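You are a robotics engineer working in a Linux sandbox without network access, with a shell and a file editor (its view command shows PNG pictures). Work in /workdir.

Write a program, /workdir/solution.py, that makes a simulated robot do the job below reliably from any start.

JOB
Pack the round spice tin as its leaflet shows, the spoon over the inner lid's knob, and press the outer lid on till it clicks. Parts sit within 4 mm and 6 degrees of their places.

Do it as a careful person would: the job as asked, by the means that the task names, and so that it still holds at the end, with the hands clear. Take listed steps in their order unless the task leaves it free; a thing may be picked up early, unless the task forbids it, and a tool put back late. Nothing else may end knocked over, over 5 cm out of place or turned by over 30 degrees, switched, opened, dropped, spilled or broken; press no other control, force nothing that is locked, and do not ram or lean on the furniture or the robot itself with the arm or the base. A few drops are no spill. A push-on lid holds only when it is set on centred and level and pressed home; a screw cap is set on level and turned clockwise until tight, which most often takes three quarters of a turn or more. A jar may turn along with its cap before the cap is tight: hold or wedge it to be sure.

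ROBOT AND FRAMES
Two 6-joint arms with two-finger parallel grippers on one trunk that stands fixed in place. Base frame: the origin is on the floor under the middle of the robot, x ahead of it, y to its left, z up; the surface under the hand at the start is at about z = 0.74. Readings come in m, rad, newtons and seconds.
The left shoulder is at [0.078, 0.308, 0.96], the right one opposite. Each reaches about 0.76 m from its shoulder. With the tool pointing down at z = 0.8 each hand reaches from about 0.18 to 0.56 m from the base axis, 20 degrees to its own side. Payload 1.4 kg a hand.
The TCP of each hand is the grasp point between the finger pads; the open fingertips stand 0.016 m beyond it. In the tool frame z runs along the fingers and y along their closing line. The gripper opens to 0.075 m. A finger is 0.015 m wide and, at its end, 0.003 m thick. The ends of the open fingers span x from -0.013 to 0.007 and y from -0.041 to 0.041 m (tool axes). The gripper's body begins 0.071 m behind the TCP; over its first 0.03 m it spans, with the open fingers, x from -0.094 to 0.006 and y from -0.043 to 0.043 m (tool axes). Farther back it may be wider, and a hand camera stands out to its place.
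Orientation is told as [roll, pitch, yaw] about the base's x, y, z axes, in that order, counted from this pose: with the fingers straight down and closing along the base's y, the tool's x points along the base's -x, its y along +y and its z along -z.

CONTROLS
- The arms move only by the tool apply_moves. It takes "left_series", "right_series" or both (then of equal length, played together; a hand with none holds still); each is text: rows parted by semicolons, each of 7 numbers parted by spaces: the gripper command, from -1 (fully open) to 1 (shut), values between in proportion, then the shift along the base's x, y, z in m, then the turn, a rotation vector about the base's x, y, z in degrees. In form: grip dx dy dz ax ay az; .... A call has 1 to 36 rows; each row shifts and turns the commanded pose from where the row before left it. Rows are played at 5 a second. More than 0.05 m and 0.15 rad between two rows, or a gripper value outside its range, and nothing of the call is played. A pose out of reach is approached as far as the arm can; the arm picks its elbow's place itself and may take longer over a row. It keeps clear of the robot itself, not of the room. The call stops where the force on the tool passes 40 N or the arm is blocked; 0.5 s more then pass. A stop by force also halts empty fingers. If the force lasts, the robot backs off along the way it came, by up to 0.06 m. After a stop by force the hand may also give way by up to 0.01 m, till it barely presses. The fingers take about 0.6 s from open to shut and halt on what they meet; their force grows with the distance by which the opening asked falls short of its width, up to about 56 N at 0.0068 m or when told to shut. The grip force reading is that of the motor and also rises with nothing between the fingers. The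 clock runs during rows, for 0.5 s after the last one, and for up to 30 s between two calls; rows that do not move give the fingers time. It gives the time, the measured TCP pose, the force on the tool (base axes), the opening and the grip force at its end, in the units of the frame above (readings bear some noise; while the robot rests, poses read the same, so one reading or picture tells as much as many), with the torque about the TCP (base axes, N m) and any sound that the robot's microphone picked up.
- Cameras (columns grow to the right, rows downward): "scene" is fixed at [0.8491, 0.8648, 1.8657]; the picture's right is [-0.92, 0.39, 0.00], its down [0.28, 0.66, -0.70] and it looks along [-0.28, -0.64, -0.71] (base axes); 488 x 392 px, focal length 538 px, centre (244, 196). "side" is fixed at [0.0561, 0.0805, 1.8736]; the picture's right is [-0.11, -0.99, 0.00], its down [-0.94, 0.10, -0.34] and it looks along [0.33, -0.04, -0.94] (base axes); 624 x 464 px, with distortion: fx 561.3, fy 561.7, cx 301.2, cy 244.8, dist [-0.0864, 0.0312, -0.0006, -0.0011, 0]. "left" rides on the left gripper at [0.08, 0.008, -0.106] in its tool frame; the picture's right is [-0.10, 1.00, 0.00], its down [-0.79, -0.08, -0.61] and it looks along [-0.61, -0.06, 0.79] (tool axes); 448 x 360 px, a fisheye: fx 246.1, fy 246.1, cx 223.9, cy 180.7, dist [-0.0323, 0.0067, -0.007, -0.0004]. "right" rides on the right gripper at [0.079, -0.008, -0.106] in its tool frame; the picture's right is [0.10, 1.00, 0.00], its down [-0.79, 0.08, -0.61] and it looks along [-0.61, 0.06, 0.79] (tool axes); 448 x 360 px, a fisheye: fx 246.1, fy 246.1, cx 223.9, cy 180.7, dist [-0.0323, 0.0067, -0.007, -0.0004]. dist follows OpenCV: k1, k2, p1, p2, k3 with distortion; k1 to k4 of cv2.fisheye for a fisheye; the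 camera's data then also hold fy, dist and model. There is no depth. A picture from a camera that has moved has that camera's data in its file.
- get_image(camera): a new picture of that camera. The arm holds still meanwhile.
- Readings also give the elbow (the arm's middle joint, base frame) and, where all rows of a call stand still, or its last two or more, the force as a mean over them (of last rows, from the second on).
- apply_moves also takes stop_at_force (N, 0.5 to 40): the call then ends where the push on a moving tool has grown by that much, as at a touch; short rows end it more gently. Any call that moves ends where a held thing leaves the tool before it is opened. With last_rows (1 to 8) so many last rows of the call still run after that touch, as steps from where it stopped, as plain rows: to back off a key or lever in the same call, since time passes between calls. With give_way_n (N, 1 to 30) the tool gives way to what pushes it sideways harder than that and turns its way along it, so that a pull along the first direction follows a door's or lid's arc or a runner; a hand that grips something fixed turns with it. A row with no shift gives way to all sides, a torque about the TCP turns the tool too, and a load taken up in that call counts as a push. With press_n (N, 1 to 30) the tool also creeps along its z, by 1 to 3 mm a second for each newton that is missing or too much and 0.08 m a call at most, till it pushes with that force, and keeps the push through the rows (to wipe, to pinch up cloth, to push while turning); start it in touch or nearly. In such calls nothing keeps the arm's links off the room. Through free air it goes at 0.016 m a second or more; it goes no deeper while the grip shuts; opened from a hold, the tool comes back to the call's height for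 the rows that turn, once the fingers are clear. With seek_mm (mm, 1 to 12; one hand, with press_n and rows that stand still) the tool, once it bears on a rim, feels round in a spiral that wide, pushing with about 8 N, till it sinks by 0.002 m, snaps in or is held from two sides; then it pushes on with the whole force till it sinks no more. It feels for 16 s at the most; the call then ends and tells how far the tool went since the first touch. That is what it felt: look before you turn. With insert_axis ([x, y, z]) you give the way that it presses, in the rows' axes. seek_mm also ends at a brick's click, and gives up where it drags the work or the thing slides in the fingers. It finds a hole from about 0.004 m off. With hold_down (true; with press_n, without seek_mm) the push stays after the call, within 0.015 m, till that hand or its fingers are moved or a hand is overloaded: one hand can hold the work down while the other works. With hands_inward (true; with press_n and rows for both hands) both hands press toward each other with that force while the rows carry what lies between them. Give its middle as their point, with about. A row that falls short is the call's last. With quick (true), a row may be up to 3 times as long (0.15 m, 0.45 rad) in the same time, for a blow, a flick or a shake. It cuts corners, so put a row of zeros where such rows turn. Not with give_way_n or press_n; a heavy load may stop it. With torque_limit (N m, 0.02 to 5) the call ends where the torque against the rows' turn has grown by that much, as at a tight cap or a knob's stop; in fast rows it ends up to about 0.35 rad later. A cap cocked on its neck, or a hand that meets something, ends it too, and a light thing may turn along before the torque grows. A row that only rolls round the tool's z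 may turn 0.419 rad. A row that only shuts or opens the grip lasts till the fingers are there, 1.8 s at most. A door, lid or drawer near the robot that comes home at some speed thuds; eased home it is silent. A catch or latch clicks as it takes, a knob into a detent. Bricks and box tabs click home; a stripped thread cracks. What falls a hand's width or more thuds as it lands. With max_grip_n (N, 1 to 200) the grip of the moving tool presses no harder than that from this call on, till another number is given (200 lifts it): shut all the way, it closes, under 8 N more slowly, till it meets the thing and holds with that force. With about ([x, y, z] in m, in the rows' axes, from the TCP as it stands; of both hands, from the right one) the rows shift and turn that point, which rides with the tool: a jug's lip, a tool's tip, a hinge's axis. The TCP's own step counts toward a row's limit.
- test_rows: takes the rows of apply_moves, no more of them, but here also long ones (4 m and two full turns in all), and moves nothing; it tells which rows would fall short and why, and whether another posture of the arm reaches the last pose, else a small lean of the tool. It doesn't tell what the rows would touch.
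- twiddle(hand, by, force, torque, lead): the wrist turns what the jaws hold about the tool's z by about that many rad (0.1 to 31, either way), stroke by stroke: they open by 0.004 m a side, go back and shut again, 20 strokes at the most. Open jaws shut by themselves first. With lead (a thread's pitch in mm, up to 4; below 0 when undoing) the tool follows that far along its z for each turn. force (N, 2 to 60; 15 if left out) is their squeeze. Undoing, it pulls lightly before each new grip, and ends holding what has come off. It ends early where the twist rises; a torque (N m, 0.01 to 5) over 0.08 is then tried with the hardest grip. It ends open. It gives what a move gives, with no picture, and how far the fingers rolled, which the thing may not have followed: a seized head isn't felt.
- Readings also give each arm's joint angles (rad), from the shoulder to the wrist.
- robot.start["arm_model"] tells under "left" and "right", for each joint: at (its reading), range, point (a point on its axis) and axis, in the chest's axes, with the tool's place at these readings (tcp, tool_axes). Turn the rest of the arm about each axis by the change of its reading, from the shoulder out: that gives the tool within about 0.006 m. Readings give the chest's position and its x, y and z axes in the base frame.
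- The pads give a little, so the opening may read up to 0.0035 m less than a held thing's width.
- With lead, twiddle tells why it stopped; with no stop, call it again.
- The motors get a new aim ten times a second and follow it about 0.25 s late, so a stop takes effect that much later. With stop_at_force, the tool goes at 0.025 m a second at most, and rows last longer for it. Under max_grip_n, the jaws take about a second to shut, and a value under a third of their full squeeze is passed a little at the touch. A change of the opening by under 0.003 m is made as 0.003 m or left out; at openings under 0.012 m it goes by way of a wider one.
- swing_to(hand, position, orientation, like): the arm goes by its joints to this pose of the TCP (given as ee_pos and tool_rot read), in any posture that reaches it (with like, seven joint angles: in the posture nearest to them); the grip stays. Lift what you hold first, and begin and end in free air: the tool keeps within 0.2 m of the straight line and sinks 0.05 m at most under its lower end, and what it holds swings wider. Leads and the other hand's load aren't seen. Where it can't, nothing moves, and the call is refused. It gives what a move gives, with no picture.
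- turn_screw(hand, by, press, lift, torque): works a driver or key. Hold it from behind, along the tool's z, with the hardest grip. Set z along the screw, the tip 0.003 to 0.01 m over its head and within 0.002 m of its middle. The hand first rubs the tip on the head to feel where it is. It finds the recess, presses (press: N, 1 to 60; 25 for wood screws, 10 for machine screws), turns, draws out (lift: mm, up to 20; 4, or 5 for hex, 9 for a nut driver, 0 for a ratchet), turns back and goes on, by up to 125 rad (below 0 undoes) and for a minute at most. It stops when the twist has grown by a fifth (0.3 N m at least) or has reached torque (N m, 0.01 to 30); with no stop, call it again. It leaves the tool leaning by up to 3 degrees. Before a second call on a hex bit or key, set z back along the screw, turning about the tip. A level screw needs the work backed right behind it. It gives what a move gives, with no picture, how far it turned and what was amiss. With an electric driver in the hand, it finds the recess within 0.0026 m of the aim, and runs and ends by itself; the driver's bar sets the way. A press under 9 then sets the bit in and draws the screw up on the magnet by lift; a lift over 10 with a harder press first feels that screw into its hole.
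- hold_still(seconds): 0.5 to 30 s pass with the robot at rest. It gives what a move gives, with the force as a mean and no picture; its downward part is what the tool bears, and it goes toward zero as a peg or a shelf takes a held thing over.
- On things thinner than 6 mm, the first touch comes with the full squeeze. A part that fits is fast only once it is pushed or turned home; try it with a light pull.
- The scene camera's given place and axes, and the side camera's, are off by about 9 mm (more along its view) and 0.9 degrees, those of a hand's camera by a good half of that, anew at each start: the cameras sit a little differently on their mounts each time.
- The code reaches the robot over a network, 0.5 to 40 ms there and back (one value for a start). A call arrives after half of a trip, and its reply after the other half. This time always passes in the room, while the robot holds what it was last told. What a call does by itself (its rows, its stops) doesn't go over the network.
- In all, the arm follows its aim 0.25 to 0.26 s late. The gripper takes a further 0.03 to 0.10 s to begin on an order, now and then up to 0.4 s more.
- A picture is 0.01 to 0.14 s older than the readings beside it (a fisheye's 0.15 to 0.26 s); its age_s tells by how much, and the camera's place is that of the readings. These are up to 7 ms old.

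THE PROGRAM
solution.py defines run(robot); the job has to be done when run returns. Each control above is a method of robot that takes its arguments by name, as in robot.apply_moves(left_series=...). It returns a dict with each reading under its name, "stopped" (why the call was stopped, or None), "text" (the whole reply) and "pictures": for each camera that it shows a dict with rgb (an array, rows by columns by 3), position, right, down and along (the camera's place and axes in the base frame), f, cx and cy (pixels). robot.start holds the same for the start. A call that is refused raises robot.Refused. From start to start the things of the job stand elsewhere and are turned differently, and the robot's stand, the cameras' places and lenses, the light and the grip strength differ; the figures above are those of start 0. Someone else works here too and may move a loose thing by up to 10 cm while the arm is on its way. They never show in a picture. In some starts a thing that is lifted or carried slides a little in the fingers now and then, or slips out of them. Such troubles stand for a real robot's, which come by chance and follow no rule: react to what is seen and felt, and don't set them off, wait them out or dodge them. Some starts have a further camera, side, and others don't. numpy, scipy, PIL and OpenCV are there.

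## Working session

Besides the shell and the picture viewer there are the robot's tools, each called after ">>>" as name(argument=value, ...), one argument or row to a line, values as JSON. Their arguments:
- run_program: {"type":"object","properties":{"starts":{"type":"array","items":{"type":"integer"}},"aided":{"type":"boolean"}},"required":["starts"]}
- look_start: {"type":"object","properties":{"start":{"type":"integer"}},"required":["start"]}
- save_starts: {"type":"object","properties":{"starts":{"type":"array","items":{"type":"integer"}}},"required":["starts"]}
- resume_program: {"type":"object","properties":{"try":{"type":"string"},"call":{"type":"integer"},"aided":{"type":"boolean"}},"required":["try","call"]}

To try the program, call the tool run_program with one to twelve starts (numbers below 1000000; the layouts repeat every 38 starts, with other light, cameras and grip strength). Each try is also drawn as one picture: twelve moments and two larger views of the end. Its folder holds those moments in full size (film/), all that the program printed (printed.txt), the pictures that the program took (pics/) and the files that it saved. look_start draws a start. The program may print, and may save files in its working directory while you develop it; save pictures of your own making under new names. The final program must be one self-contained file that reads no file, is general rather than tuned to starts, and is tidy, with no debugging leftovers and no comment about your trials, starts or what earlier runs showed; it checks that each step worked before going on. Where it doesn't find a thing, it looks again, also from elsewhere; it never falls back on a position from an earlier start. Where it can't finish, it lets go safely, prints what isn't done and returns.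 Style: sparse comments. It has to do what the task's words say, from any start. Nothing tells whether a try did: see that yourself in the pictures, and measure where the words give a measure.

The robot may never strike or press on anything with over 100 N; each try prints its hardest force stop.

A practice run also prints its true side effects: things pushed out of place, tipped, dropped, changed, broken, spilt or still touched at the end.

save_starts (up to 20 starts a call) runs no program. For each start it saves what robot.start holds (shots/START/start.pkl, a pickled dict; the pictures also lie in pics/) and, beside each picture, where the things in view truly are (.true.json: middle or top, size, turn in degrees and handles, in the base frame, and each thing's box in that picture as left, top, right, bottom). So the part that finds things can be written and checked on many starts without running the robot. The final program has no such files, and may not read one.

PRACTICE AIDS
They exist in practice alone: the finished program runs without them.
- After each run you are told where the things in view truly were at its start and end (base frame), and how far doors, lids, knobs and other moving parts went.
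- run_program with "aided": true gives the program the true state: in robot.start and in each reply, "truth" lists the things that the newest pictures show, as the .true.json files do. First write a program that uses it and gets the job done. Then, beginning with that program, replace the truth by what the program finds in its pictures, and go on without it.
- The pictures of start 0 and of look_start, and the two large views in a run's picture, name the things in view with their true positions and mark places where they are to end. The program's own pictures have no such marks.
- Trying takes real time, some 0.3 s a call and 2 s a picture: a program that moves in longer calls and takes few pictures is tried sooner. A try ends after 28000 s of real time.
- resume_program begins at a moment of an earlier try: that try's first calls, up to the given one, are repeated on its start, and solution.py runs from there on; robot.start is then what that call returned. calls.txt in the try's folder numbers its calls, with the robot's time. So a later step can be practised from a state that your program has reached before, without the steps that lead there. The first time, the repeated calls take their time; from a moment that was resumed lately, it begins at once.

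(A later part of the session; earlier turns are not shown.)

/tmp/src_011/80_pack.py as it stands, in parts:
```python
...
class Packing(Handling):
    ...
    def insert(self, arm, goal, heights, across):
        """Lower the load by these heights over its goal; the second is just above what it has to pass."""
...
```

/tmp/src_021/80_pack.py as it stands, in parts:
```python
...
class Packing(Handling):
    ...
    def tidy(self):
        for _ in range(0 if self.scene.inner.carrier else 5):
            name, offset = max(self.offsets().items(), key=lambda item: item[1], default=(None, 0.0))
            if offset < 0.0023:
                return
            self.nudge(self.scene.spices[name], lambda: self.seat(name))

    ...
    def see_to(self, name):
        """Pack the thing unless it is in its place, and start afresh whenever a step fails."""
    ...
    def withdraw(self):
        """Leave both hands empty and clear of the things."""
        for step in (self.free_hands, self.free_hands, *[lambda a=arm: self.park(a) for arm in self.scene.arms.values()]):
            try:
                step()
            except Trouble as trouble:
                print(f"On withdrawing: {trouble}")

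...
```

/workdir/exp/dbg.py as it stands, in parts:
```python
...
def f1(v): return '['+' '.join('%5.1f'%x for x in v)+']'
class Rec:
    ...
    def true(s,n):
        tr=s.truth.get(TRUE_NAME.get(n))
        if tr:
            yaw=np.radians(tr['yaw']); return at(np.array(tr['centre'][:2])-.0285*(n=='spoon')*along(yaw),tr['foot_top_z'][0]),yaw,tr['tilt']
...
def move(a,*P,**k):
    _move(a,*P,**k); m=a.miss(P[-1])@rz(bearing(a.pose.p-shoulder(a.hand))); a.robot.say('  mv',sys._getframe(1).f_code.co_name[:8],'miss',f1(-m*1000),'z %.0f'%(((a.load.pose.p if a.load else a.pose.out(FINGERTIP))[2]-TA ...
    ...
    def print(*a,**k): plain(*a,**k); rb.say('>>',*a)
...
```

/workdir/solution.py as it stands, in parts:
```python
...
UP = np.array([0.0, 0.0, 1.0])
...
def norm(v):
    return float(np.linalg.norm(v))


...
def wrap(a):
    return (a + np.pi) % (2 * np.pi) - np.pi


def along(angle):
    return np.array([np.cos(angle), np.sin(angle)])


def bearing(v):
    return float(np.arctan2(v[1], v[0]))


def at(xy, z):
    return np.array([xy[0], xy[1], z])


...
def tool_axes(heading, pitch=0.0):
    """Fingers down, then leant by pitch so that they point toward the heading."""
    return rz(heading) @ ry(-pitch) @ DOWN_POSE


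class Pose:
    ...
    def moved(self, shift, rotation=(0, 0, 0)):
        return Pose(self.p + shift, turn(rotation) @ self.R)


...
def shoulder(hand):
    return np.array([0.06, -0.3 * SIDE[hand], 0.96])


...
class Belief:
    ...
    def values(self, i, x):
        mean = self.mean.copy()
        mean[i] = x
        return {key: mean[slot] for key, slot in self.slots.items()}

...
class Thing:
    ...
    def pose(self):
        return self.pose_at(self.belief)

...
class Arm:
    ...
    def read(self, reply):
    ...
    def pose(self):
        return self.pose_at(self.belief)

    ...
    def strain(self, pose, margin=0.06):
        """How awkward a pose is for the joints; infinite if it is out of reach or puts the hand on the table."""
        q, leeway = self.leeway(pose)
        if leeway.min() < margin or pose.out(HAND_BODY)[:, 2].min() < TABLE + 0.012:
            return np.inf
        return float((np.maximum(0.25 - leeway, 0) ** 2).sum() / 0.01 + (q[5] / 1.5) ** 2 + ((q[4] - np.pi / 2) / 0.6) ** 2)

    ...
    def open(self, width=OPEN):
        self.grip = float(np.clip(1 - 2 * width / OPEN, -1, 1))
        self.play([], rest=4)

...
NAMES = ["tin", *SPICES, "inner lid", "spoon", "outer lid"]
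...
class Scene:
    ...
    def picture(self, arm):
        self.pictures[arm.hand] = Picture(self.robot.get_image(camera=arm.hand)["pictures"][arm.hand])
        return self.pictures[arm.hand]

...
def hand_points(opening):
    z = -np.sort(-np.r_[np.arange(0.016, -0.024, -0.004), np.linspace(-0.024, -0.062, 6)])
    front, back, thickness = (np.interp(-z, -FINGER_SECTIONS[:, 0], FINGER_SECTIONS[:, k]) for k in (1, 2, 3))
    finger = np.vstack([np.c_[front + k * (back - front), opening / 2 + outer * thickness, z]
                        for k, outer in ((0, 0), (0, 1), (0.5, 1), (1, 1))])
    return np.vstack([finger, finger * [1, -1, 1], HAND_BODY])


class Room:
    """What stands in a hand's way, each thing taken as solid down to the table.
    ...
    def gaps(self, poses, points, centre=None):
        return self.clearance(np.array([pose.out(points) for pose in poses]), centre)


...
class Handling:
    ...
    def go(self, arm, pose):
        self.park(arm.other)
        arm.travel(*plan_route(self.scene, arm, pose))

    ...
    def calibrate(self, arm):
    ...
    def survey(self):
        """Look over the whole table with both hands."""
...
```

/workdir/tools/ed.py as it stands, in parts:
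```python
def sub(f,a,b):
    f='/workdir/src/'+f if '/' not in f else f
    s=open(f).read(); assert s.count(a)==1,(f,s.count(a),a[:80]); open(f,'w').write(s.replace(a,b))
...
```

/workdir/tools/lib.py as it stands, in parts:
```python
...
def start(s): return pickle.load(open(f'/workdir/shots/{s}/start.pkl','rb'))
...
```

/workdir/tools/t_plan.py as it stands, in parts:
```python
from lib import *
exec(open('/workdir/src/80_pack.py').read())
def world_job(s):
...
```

```bash
cd /workdir; cat src/10_geometry.py src/20_picture.py
```

```text
# ---------------------------------------------------------------- geometry

def rx(a):
    c, s = np.cos(a), np.sin(a)
    return np.array([[1, 0, 0], [0, c, -s], [0, s, c]])


def ry(a):
    c, s = np.cos(a), np.sin(a)
    return np.array([[c, 0, s], [0, 1, 0], [-s, 0, c]])


def rz(a):
    c, s = np.cos(a), np.sin(a)
    return np.array([[c, -s, 0], [s, c, 0], [0, 0, 1]])


def turn(vector):
    return cv2.Rodrigues(np.asarray(vector, float))[0]


def turn_vector(R):
    return Rotation.from_matrix(R).as_rotvec()


def norm(v):
    return float(np.linalg.norm(v))


def unit(v):
    return v / (np.linalg.norm(v, axis=-1, keepdims=True) + 1e-12)


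def wrap(a):
    return (a + np.pi) % (2 * np.pi) - np.pi


def along(angle):
    return np.array([np.cos(angle), np.sin(angle)])


def bearing(v):
    return float(np.arctan2(v[1], v[0]))


def at(xy, z):
    return np.array([xy[0], xy[1], z])


def circle(radius, z, n):
    a = (np.arange(n) + 0.5) * 2 * np.pi / n
    return np.stack([radius * np.cos(a), radius * np.sin(a), np.full(n, z)], 1)


def tilt(R):
    return float(np.arccos(np.clip(R[2, 2], -1, 1)))


def tool_axes(heading, pitch=0.0):
    """Fingers down, then leant by pitch so that they point toward the heading."""
    return rz(heading) @ ry(-pitch) @ DOWN_POSE


class Pose:
    def __init__(self, p, R=np.eye(3)):
        self.p, self.R = np.array(p, float), np.array(R, float)

    def __matmul__(self, other):
        return Pose(self.out(other.p), self.R @ other.R)

    def inv(self):
        return Pose(-self.R.T @ self.p, self.R.T)

    def out(self, points):
        return points @ self.R.T + self.p

    def into(self, points):
        return (points - self.p) @ self.R

    def moved(self, shift, rotation=(0, 0, 0)):
        return Pose(self.p + shift, turn(rotation) @ self.R)


# ---------------------------------------------------------------- arm model

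JOINT_LOW = np.array([-2.583, -1.5359, 0.0349, -1.5359, 0.0349, -2.0595])
JOINT_HIGH = np.array([3.019, 2.0595, 3.0543, 1.5359, 3.1067, 2.0595])
UPPER_ARM, FOREARM, WRIST = 0.264, np.array([-0.06, 0.0, 0.245]), 0.074
HAND = np.array([0.044, 0.0, 0.1662])


def shoulder(hand):
    return np.array([0.06, -0.3 * SIDE[hand], 0.96])


def chain(hand, q):
    """The tool's pose, and a point on each joint's axis with that axis."""
    s = SIDE[hand]
    p, R = shoulder(hand), rz(s * q[0])
    points, axes = [p], [s * UP]
    for angle, link in zip(q[1:4], ([0.02, 0, 0], [0, 0, UPPER_ARM], FOREARM)):
        p = p + R @ link
        R = R @ ry(angle)
        points.append(p)
        axes.append(R[:, 1])
    p = p + WRIST * R[:, 2]
    R = R @ rx(s * (q[4] - np.pi / 2))
    points += [p, p]
    axes += [s * R[:, 0], s * R[:, 2]]
    R = R @ rz(s * q[5])
    return Pose(p + R @ HAND, R), np.array(points), np.array(axes)


def forward(hand, q):
    return chain(hand, q)[0]


def inverse(hand, pose):
    """The joints for a pose; the elbow is straight if that is out of reach."""
    s = SIDE[hand]
    w = pose.p - pose.R @ HAND - shoulder(hand)
    swing = bearing(w)
    M = rz(-swing) @ pose.R
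    slope, lean = np.arctan2(M[0, 2], M[2, 2]) % (2 * np.pi), -np.arcsin(M[1, 2])
    roll = bearing((rx(-lean) @ ry(-slope) @ M)[:, 0])
    u, v = norm(w[:2]) - 0.02 - WRIST * np.sin(slope), w[2] - WRIST * np.cos(slope)
    length = norm(FOREARM)
    c = np.clip((u * u + v * v - UPPER_ARM ** 2 - length ** 2) / (2 * UPPER_ARM * length), -1, 1)
    bend = np.arccos(c)
    q2 = np.arctan2(u, v) - np.arctan2(length * np.sin(bend), UPPER_ARM + length * c)
    q3 = bend + np.arctan2(-FOREARM[0], FOREARM[2])
    return np.array([s * swing, q2, q3, slope - q2 - q3, np.pi / 2 + s * lean, s * roll])


# ---------------------------------------------------------------- pictures

# One finger in the tool frame, y counted from its inner face: outer edge, end, inner edge.
FINGER_OUTLINE = np.array([
    [4.9, 15.7, -24], [5.4, 11.7, -16], [5.8, 8.0, -8], [6.3, 6.2, 0], [7.3, 2.6, 16], [7.3, 0, 16],
    [-3.5, 0, 16], [-11.2, 0, 8], [-17.7, 0, 0], [-23.0, 0, -8]]) / 1000
FINGER_TIP_HULL = np.vstack([FINGER_OUTLINE, [[5, 0, -24], [-34, 0, -24]] / np.array(1000)])
FINGER_ROOT_HULL = np.array([
    [5, 16, -24], [5, 0, -24], [-34, 0, -24], [5, 27, -52], [5, 0, -66], [5, 27, -64],
    [-90, 0, -60], [-90, 20, -66]]) / 1000
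FINGER_BLUR = np.array([-0.0005, 0.0, -0.002])
BODY_HULL = np.array([[x, y, z] for x in (-94, 8) for y in (-50, 0, 50) for z in (-67, -100)]) / 1000


def camera_mount(hand):
    s = SIDE[hand]
    look = unit(np.array([-0.6094, 0.06 * s, 0.7906]))
    right = np.array([0.0979 * s, 0.9952, 0.0])
    right = unit(right - look * (look @ right))
    return Pose([0.0795, -0.0079 * s, -0.107], np.stack([right, np.cross(look, right), look], 1))


# Brightness, warmth and greenness from log colours, so that shade changes only the first.
FEATURES = np.array([[1 / 3, 1, -1], [1 / 3, 0, 2], [1 / 3, -1, -1]], np.float32)
BRIGHTER, DARKER, WARMER = (1, 0, 0), (-1, 0, 0), (0, 1, 0)
BLUER = (1, -0.5, -1 / 6)


def sample(image, uv):
    uv = uv.astype(np.float32)
    flat = uv if uv.ndim == 3 else uv.reshape(1, -1, 2)
    out = cv2.remap(image, flat, None, cv2.INTER_LINEAR, borderMode=cv2.BORDER_REPLICATE)
    return out.reshape(uv.shape[:-1] + image.shape[2:])


class Picture:
    def __init__(self, data):
        self.rgb = np.asarray(data["rgb"], np.float32)
        self.smooth = cv2.GaussianBlur(self.rgb, (0, 0), 0.7)
        self.level = cv2.GaussianBlur(self.rgb, (0, 0), 3.0) + 14
        self.pose = Pose(data["position"], np.stack([data["right"], data["down"], data["along"]], 1))
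        self.f = np.array([data["f"], data.get("fy", data["f"])])
        self.centre = np.array([data["cx"], data["cy"]])
        self.model, self.dist = data.get("model"), data.get("dist")
        self.fields, self.free = {}, np.zeros(self.rgb.shape[:2], np.uint8)
        self.free[2:-2, 2:-2] = 1
        if self.model == "fisheye":
            v, u = np.indices(self.free.shape)
            self.free[np.hypot(u - self.centre[0], v - self.centre[1]) > 0.97 * self.f[0]] = 0

    def pixels(self, C):
        """Picture coordinates of points given in the camera's frame."""
        if self.model == "fisheye":
            r = np.hypot(C[..., 0], C[..., 1]) + 1e-12
            t = np.minimum(np.arctan2(r, C[..., 2]), 1.4)
            s, k = t * t, self.dist
            plane = C[..., :2] * (t * (1 + s * (k[0] + s * (k[1] + s * (k[2] + s * k[3])))) / r)[..., None]
        else:
            plane = C[..., :2] / np.maximum(C[..., 2:], 1e-3)
            if self.dist is not None:
                k1, k2, p1, p2, k3 = self.dist
                x, y = plane[..., 0], plane[..., 1]
                s = np.minimum(x * x + y * y, 1.0)
                k = 1 + s * (k1 + s * (k2 + s * k3))
                plane = np.stack([x * k + 2 * p1 * x * y + p2 * (s + 2 * x * x),
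                                  y * k + 2 * p2 * x * y + p1 * (s + 2 * y * y)], -1)
        return plane * self.f + self.centre

    def project(self, points):
        return self.pixels(self.pose.into(points))

    def cells(self, uv):
        """Row and column of the nearest pixels."""
        return tuple(np.clip(uv[..., 1 - k] + 0.5, 0, self.free.shape[k] - 1).astype(int) for k in (0, 1))

    def shows(self, uv):
        return self.free[self.cells(uv)] > 0

    def edge_field(self, contrast, blur):
        """For each pixel and each of 16 directions: is there an edge of that contrast near?"""
        if (contrast, blur) not in self.fields:
            self.fields = dict(list(self.fields.items())[-4:])
            slope = np.stack([cv2.Sobel(self.smooth, cv2.CV_32F, *d) / 8 / self.level @ FEATURES
                              for d in ((1, 0), (0, 1))], -1)
            ways = circle(1.0, 0.0, 16) @ rz(np.pi / 16)
            if contrast is not None:
                slope = np.array(contrast, np.float32, ndmin=2) @ slope
            across, power = slope @ ways[:, :2].T.astype(np.float32), (slope ** 2).sum((2, 3))[..., None]
            share = ((across if contrast is None else np.maximum(across, 0)) ** 2).sum(2) / (power + 1e-9)
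            field = (share ** 4 - (0.2 if contrast is None else 0.1)) * power / (power + 0.05 ** 2)
            self.fields[contrast, blur] = cv2.GaussianBlur(field * self.free[..., None], (0, 0), blur)
        return self.fields[contrast, blur]

    def cover(self, C):
        """Blank out what the convex body with the corners C (camera frame) hides."""
        if C[:, 2].min() < 0.005:
            return
        C = np.concatenate([C * k + C[:, None] * (1 - k) for k in (0.25, 0.5)]).reshape(-1, 3) if len(C) < 20 else C
        hull = cv2.convexHull(np.round(self.pixels(C)).astype(np.int32))
        cv2.fillConvexPoly(self.free, hull, 0)
        cv2.polylines(self.free, [hull], True, 0, 5)

    def cover_gripper(self, mount, width):
        self.cover(mount.into(BODY_HULL))
        for side, hull in itertools.product((-1, 1), (FINGER_TIP_HULL, FINGER_ROOT_HULL)):
            self.cover(mount.into((hull + [0, width / 2, 0]) * [1, side, 1]))


class Outline:
    """Points of an edge in a body's frame, with its direction there and the way out across it.

    contrast weighs the change of the colour features outward (of several the strongest counts, None takes
    any change), and blur shifts the edge, in pixels. facing bounds how squarely a point may face the eye,
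    going by the way out or by the normals of the faces that meet there. An outline that does not tell
    helps a fit, but is no evidence that the thing is there. A thin one is a line rather than a step.
    """

    def __init__(self, points, tangents, outward, contrast=None, facing=(-1, 1), blur=0.0,
                 tells=True, normals=None, thin=False):
        self.points, self.tangents, self.outward, self.thin = points, tangents, outward, thin
        self.normals = np.array([np.broadcast_to(normal, points.shape) for normal in normals or [outward]])
        self.contrast, self.facing, self.blur, self.tells = contrast, facing, blur, tells

    def only(self, keep):
        part = copy.copy(self)
        part.points, part.tangents, part.outward = self.points[keep], self.tangents[keep], self.outward[keep]
        part.normals = self.normals[:, keep]
        return part

    def faces(self, eye):
        way = unit(eye[..., None, :] - self.points)
        facing = np.max([(way * normal).sum(-1) for normal in self.normals], 0)
        return (facing >= self.facing[0]) & (facing <= self.facing[1])


def round_outline(radius, z, n, x=0.0, **kind):
    """A circle's outline; a radius below zero makes it that of a hole."""
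    outward = circle(1.0, 0.0, n)
    return Outline(circle(radius, z, n) + [x, 0, 0], np.cross(UP, outward), outward, **kind)


def straight_outline(segments, spacing, **kind):
    """The outline of segments (from, to, outward)."""
    pieces = []
    for a, b, outward in np.array(segments, float):
        n = max(2, int(norm(b - a) / spacing))
        pieces += [(a + (b - a) * (k + 0.5) / n, unit(b - a), outward) for k in range(n)]
    return Outline(*np.array(pieces).transpose(1, 0, 2), **kind)


def edge_normals(picture, outline, C, R):
    """Pixels and outward normals of an outline whose points are at C and axes are R in the camera frame."""
    uv = picture.pixels(C)
    turned = np.swapaxes(R, -1, -2)
    normal = unit(picture.pixels(C + 1e-4 * outline.tangents @ turned) - uv)[..., ::-1] * [1, -1]
    side = (np.cross(outline.tangents, outline.outward) @ turned * C).sum(-1)
    return uv, normal * -np.sign(side)[..., None]


def edge_profiles(picture, outline, pose, reach):
    """Edge strength along the outline's normals in the picture; pose is the body's in the camera frame."""
    C = pose.out(outline.points)
    uv, normal = edge_normals(picture, outline, C, pose.R)
    tangent = normal[:, ::-1] * [1, -1]
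    steps = np.arange(-np.ceil(2 * reach) / 2, reach + 0.1, 0.5)
    line = uv[:, None] + (steps[:, None] + outline.blur) * normal[:, None]
    taps = ((-1.4, -0.5), (0, 1), (1.4, -0.5)) if outline.thin else ((-0.6, -1 / 2.4), (0.6, 1 / 2.4))
    change = sum(weight * sample(picture.smooth, line + (k * tangent + across * normal)[:, None])
                 for k in (-1, 1) for across, weight in taps)
    change = (change / sample(picture.level, line)) @ FEATURES
    if outline.contrast is None:
        power = np.linalg.norm(change, axis=-1)
    else:
        power = np.maximum((change @ np.array(outline.contrast, np.float32, ndmin=2).T).max(-1), 0)
    seen = picture.shows(uv) & (C[:, 2] > 0.01)
    return uv, normal, steps, power * picture.shows(line) * seen[:, None], seen


def edge_votes(picture, outlines, p, R, blur, turning=False):
    """For many poses (p, R, camera frame) at once: the mean support of the outlines, 0 to 1.

    With turning, only the points count that face the eye in each pose.
    """
    if len(p) > 2000:
        R = np.broadcast_to(R, (len(p), 3, 3))
        return np.concatenate([edge_votes(picture, outlines, p[k:k + 2000], R[k:k + 2000], blur, turning)
                               for k in range(0, len(p), 2000)])
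    total, seen, count = 0.0, 0, 0
    for outline in outlines:
        C = outline.points @ np.swapaxes(R, -1, -2) + p[:, None]
        faces = outline.faces(-(p[:, None] @ R)[:, 0]) if turning else np.ones(C.shape[:2], bool)
        uv, normal = edge_normals(picture, outline, C, R)
        field, (v, u) = picture.edge_field(outline.contrast, blur), picture.cells(uv)
        way = np.round(np.arctan2(normal[..., 1], normal[..., 0]) / (2 * np.pi) * 16).astype(int) % 16
        shown = faces & (picture.free[v, u] > 0) & (C[..., 2] > 0.01)
        total, seen, count = total + (field[v, u, way] * shown).sum(1), seen + shown.sum(1), count + faces.sum(1)
    return total / np.maximum(seen, 0.7 * count)


def patch_votes(picture, patch, likeness, p, R):
    """For many poses at once: the likeness, 0 to 1, summed over the share of a patch that is in sight."""
    cells = picture.cells(picture.pixels(patch.points @ np.swapaxes(R, -1, -2) + p[:, None]))
    shown = patch.faces(-(p[:, None] @ R)[:, 0]) & (picture.free[cells] > 0)
    return (likeness[cells] * shown).mean(1)


def twist_between(a, b):
    return np.r_[b.p - a.p, cv2.Rodrigues(b.R @ a.R.T)[0][:, 0]]


class Fit:
    """Fit of outlines to the edges in one picture, under a Gaussian prior of the unknowns x.

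    poses(x) gives the pose in the camera's frame for each outline. Each outline may also be
    off by a fraction of a pixel as a whole, in size and place.
    """

    def __init__(self, picture, outlines, poses, mean, covariance, start=None, widest=12.0):
        n, root = len(mean), np.linalg.cholesky(covariance)
        z = np.zeros(n + 3 * len(outlines))
        if start is not None:
            z[:n] = np.linalg.solve(root, start - mean)
        x = mean + root @ z[:n]
        here = poses(x)
        slopes = np.array([[twist_between(a, b) for a, b in zip(here, poses(x + step))] for step in root.T * 0.1]) * 10
        doubt = [np.sqrt(np.mean((self.measure(picture, outline, pose, 1)[0] @ slopes[:, i].T) ** 2) * n)
                 for i, (outline, pose) in enumerate(zip(outlines, here))]
        reaches = np.clip(2 * np.array(doubt) + 1.5, 2, widest)
        for _ in range(int(np.log(reaches.max() / 2) / 0.35) + 3):
            rows = []
            for i, (outline, pose) in enumerate(zip(outlines, poses(mean + root @ z[:n]))):
                J, normal, offset, weight, seen = self.measure(picture, outline, pose, reaches[i])
                own = np.zeros((len(J), len(z) - n))
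                own[:, 3 * i:3 * i + 3] = np.c_[np.full(len(J), 0.25), 0.15 * normal]
                rows.append((np.c_[J @ slopes[:, i].T, own], offset - own @ z[n:], weight, seen))
            J, offset, weight = (np.concatenate([row[k] for row in rows]) for k in range(3))
            scale, step = np.repeat(reaches, [len(row[0]) for row in rows]), np.zeros(len(z))
            for share in (1, 0.5, 0.3, 0.3):
                w = weight / (1 + ((offset - J @ step) / (share * scale)) ** 2) ** 2
                H = J.T @ (w[:, None] * J) + np.eye(len(z))
                step = np.linalg.solve(H, J.T @ (w * offset) - z)
            z, reaches = z + step, np.maximum(0.7 * reaches, 2)
        self.x, self.strain = mean + root @ z[:n], float(z @ z)
        self.covariance = root @ np.linalg.inv(H)[:n, :n] @ root.T
        self.seen = np.array([row[3].sum() for row in rows])
        self.found = np.array([((np.abs(o - j @ step) < 0.9) & (w > 0.25)).sum() for j, o, w, _ in rows])
        self.match = self.found / np.maximum(self.seen, 1)

    @staticmethod
    def measure(picture, outline, pose, reach):
        uv, normal, steps, power, seen = edge_profiles(picture, outline, pose, reach + 1)
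        peak = np.zeros_like(power)
        peak[:, 1:-1] = power[:, 1:-1] * (power[:, 1:-1] > power[:, :-2]) * (power[:, 1:-1] >= power[:, 2:])
        k = np.clip((np.sqrt(peak) * np.exp(-(steps / reach) ** 2)).argmax(1), 1, len(steps) - 2)
        i = np.arange(len(k))
        before, top, after = power[i, k - 1], power[i, k], power[i, k + 1]
        offset = steps[k] + 0.25 * np.clip((after - before) / (2 * top - before - after + 1e-9), -1, 1)
        weight = peak[i, k] ** 2 / (peak[i, k] ** 2 + 0.05 ** 2) * (before * after > 0)
        C = pose.out(outline.points)
        slope = np.stack([((picture.pixels(C + step) - uv) * normal).sum(1) for step in np.eye(3) * 1e-5], 1) * 1e5
        return np.c_[slope, np.cross(C - pose.p, slope)], normal, offset, weight, seen


def finger_outline(side, width):
    corners = (FINGER_OUTLINE + [0, width / 2, 0]) * [1, side, 1]
    segments = [(a, b, [0, side * np.sign(b[2] - a[2]), a[2] == b[2]])
                for a, b in zip(corners, corners[1:]) if norm((b - a)[1:]) > 0]
    return straight_outline(segments, 0.002, contrast=BRIGHTER)


def calibrate_mount(hand, picture, width):
    """The camera's true pose in the tool frame, from the outline of the open fingers."""
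    nominal = camera_mount(hand)
    fingers = [finger_outline(side, width) for side in (-1, 1)]

    def poses(x):
        return [nominal.moved(x[:3], x[3:]).inv()] * 2

    def votes(shift):
        pose = nominal.moved(shift).inv()
        return sum(np.minimum(edge_profiles(picture, f, pose, 2)[3].max(1), 0.2).sum() for f in fingers)

    grid = np.arange(-0.014, 0.0141, 0.002)
    shifts = [nominal.R @ [u, v, w] for u in grid for v in grid for w in (-0.007, 0, 0.007)]
    fit = Fit(picture, fingers, poses, np.zeros(6), np.diag([0.005] * 3 + [0.003] * 3) ** 2,
              np.r_[max(shifts, key=votes), 0, 0, 0], 5)
    return nominal.moved(fit.x[:3] + FINGER_BLUR, fit.x[3:]), float(fit.match.mean())
```

```bash
cd /workdir; python3 - <<'E'
import sys; sys.path.insert(0,'tools')
from ed import *
sub('80_pack.py','if offset < 0.0023:','if offset < 0.0018:')
E
cat > exp/shove.py <<'E'
def main(J,rb):
    S=J.scene; t=rb.true('tin')[0]; rng=np.random.default_rng(int(abs(t[0]*7919+t[1]*104729)*10+rb.start['right_ee_pos'][0]*1e4)%100000)
    when=str(rng.choice(['inner lid','inner lid','inner lid','spoon','pepper','cumin']))
    def shove():
        arm=J.right; arm.open(0.02); room=Room(S,S.tin); best=None
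        for _ in range(300):
            a=rng.uniform(0,7); d=at(along(a),0); side=at(along(a+np.pi/2),0)*rng.choice([-.025,.025]); far=rng.uniform(.04,.08)
            end=S.tin.pose.p+d*far; p0=S.tin.pose.p-d*.125+side+.04*UP; p1=p0+d*(far+.03)
            R=tool_axes(bearing(p0-shoulder('right')),.15); P=[Pose(p0,R),Pose(p1,R)]
            others=[x for x in S.things if x.known and not x.carrier and x is not S.tin]
            if all(arm.strain(p)<8 for p in P) and Room(S).gaps(P[:1],hand_points(.02))[0]>.008 and .33<end[0]<.55 and -.25<end[1]<.0 and all(norm(x.xy-end[:2])>.11+x.shape.radius for x in others): best=P; break
        if not best: return print('NO SHOVE')
        before=rb.true('tin'); J.go(arm,best[0]); arm.move(best[1],step=.006); arm.move(best[1].moved(-d*.02),best[1].moved(-d*.02+.1*UP)); arm.open(); S.picture(arm); after=rb.true('tin')
        print('SHOVE after',when,len(rb.log),f1((after[0]-before[0])*1000),'turned %.0f'%np.degrees(wrap(after[1]-before[1])))
    for arm in S.arms.values(): J.calibrate(arm)
    J.survey()
    try:
        for name in NAMES[1:]:
            J.see_to(name)
            if name==when: shove()
    finally: J.withdraw()
E
python3 tools/build.py exp/dbg.py exp/shove.py; python3 -c "import ast;ast.parse(open('solution.py').read())"
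```

```text
(no output)
```

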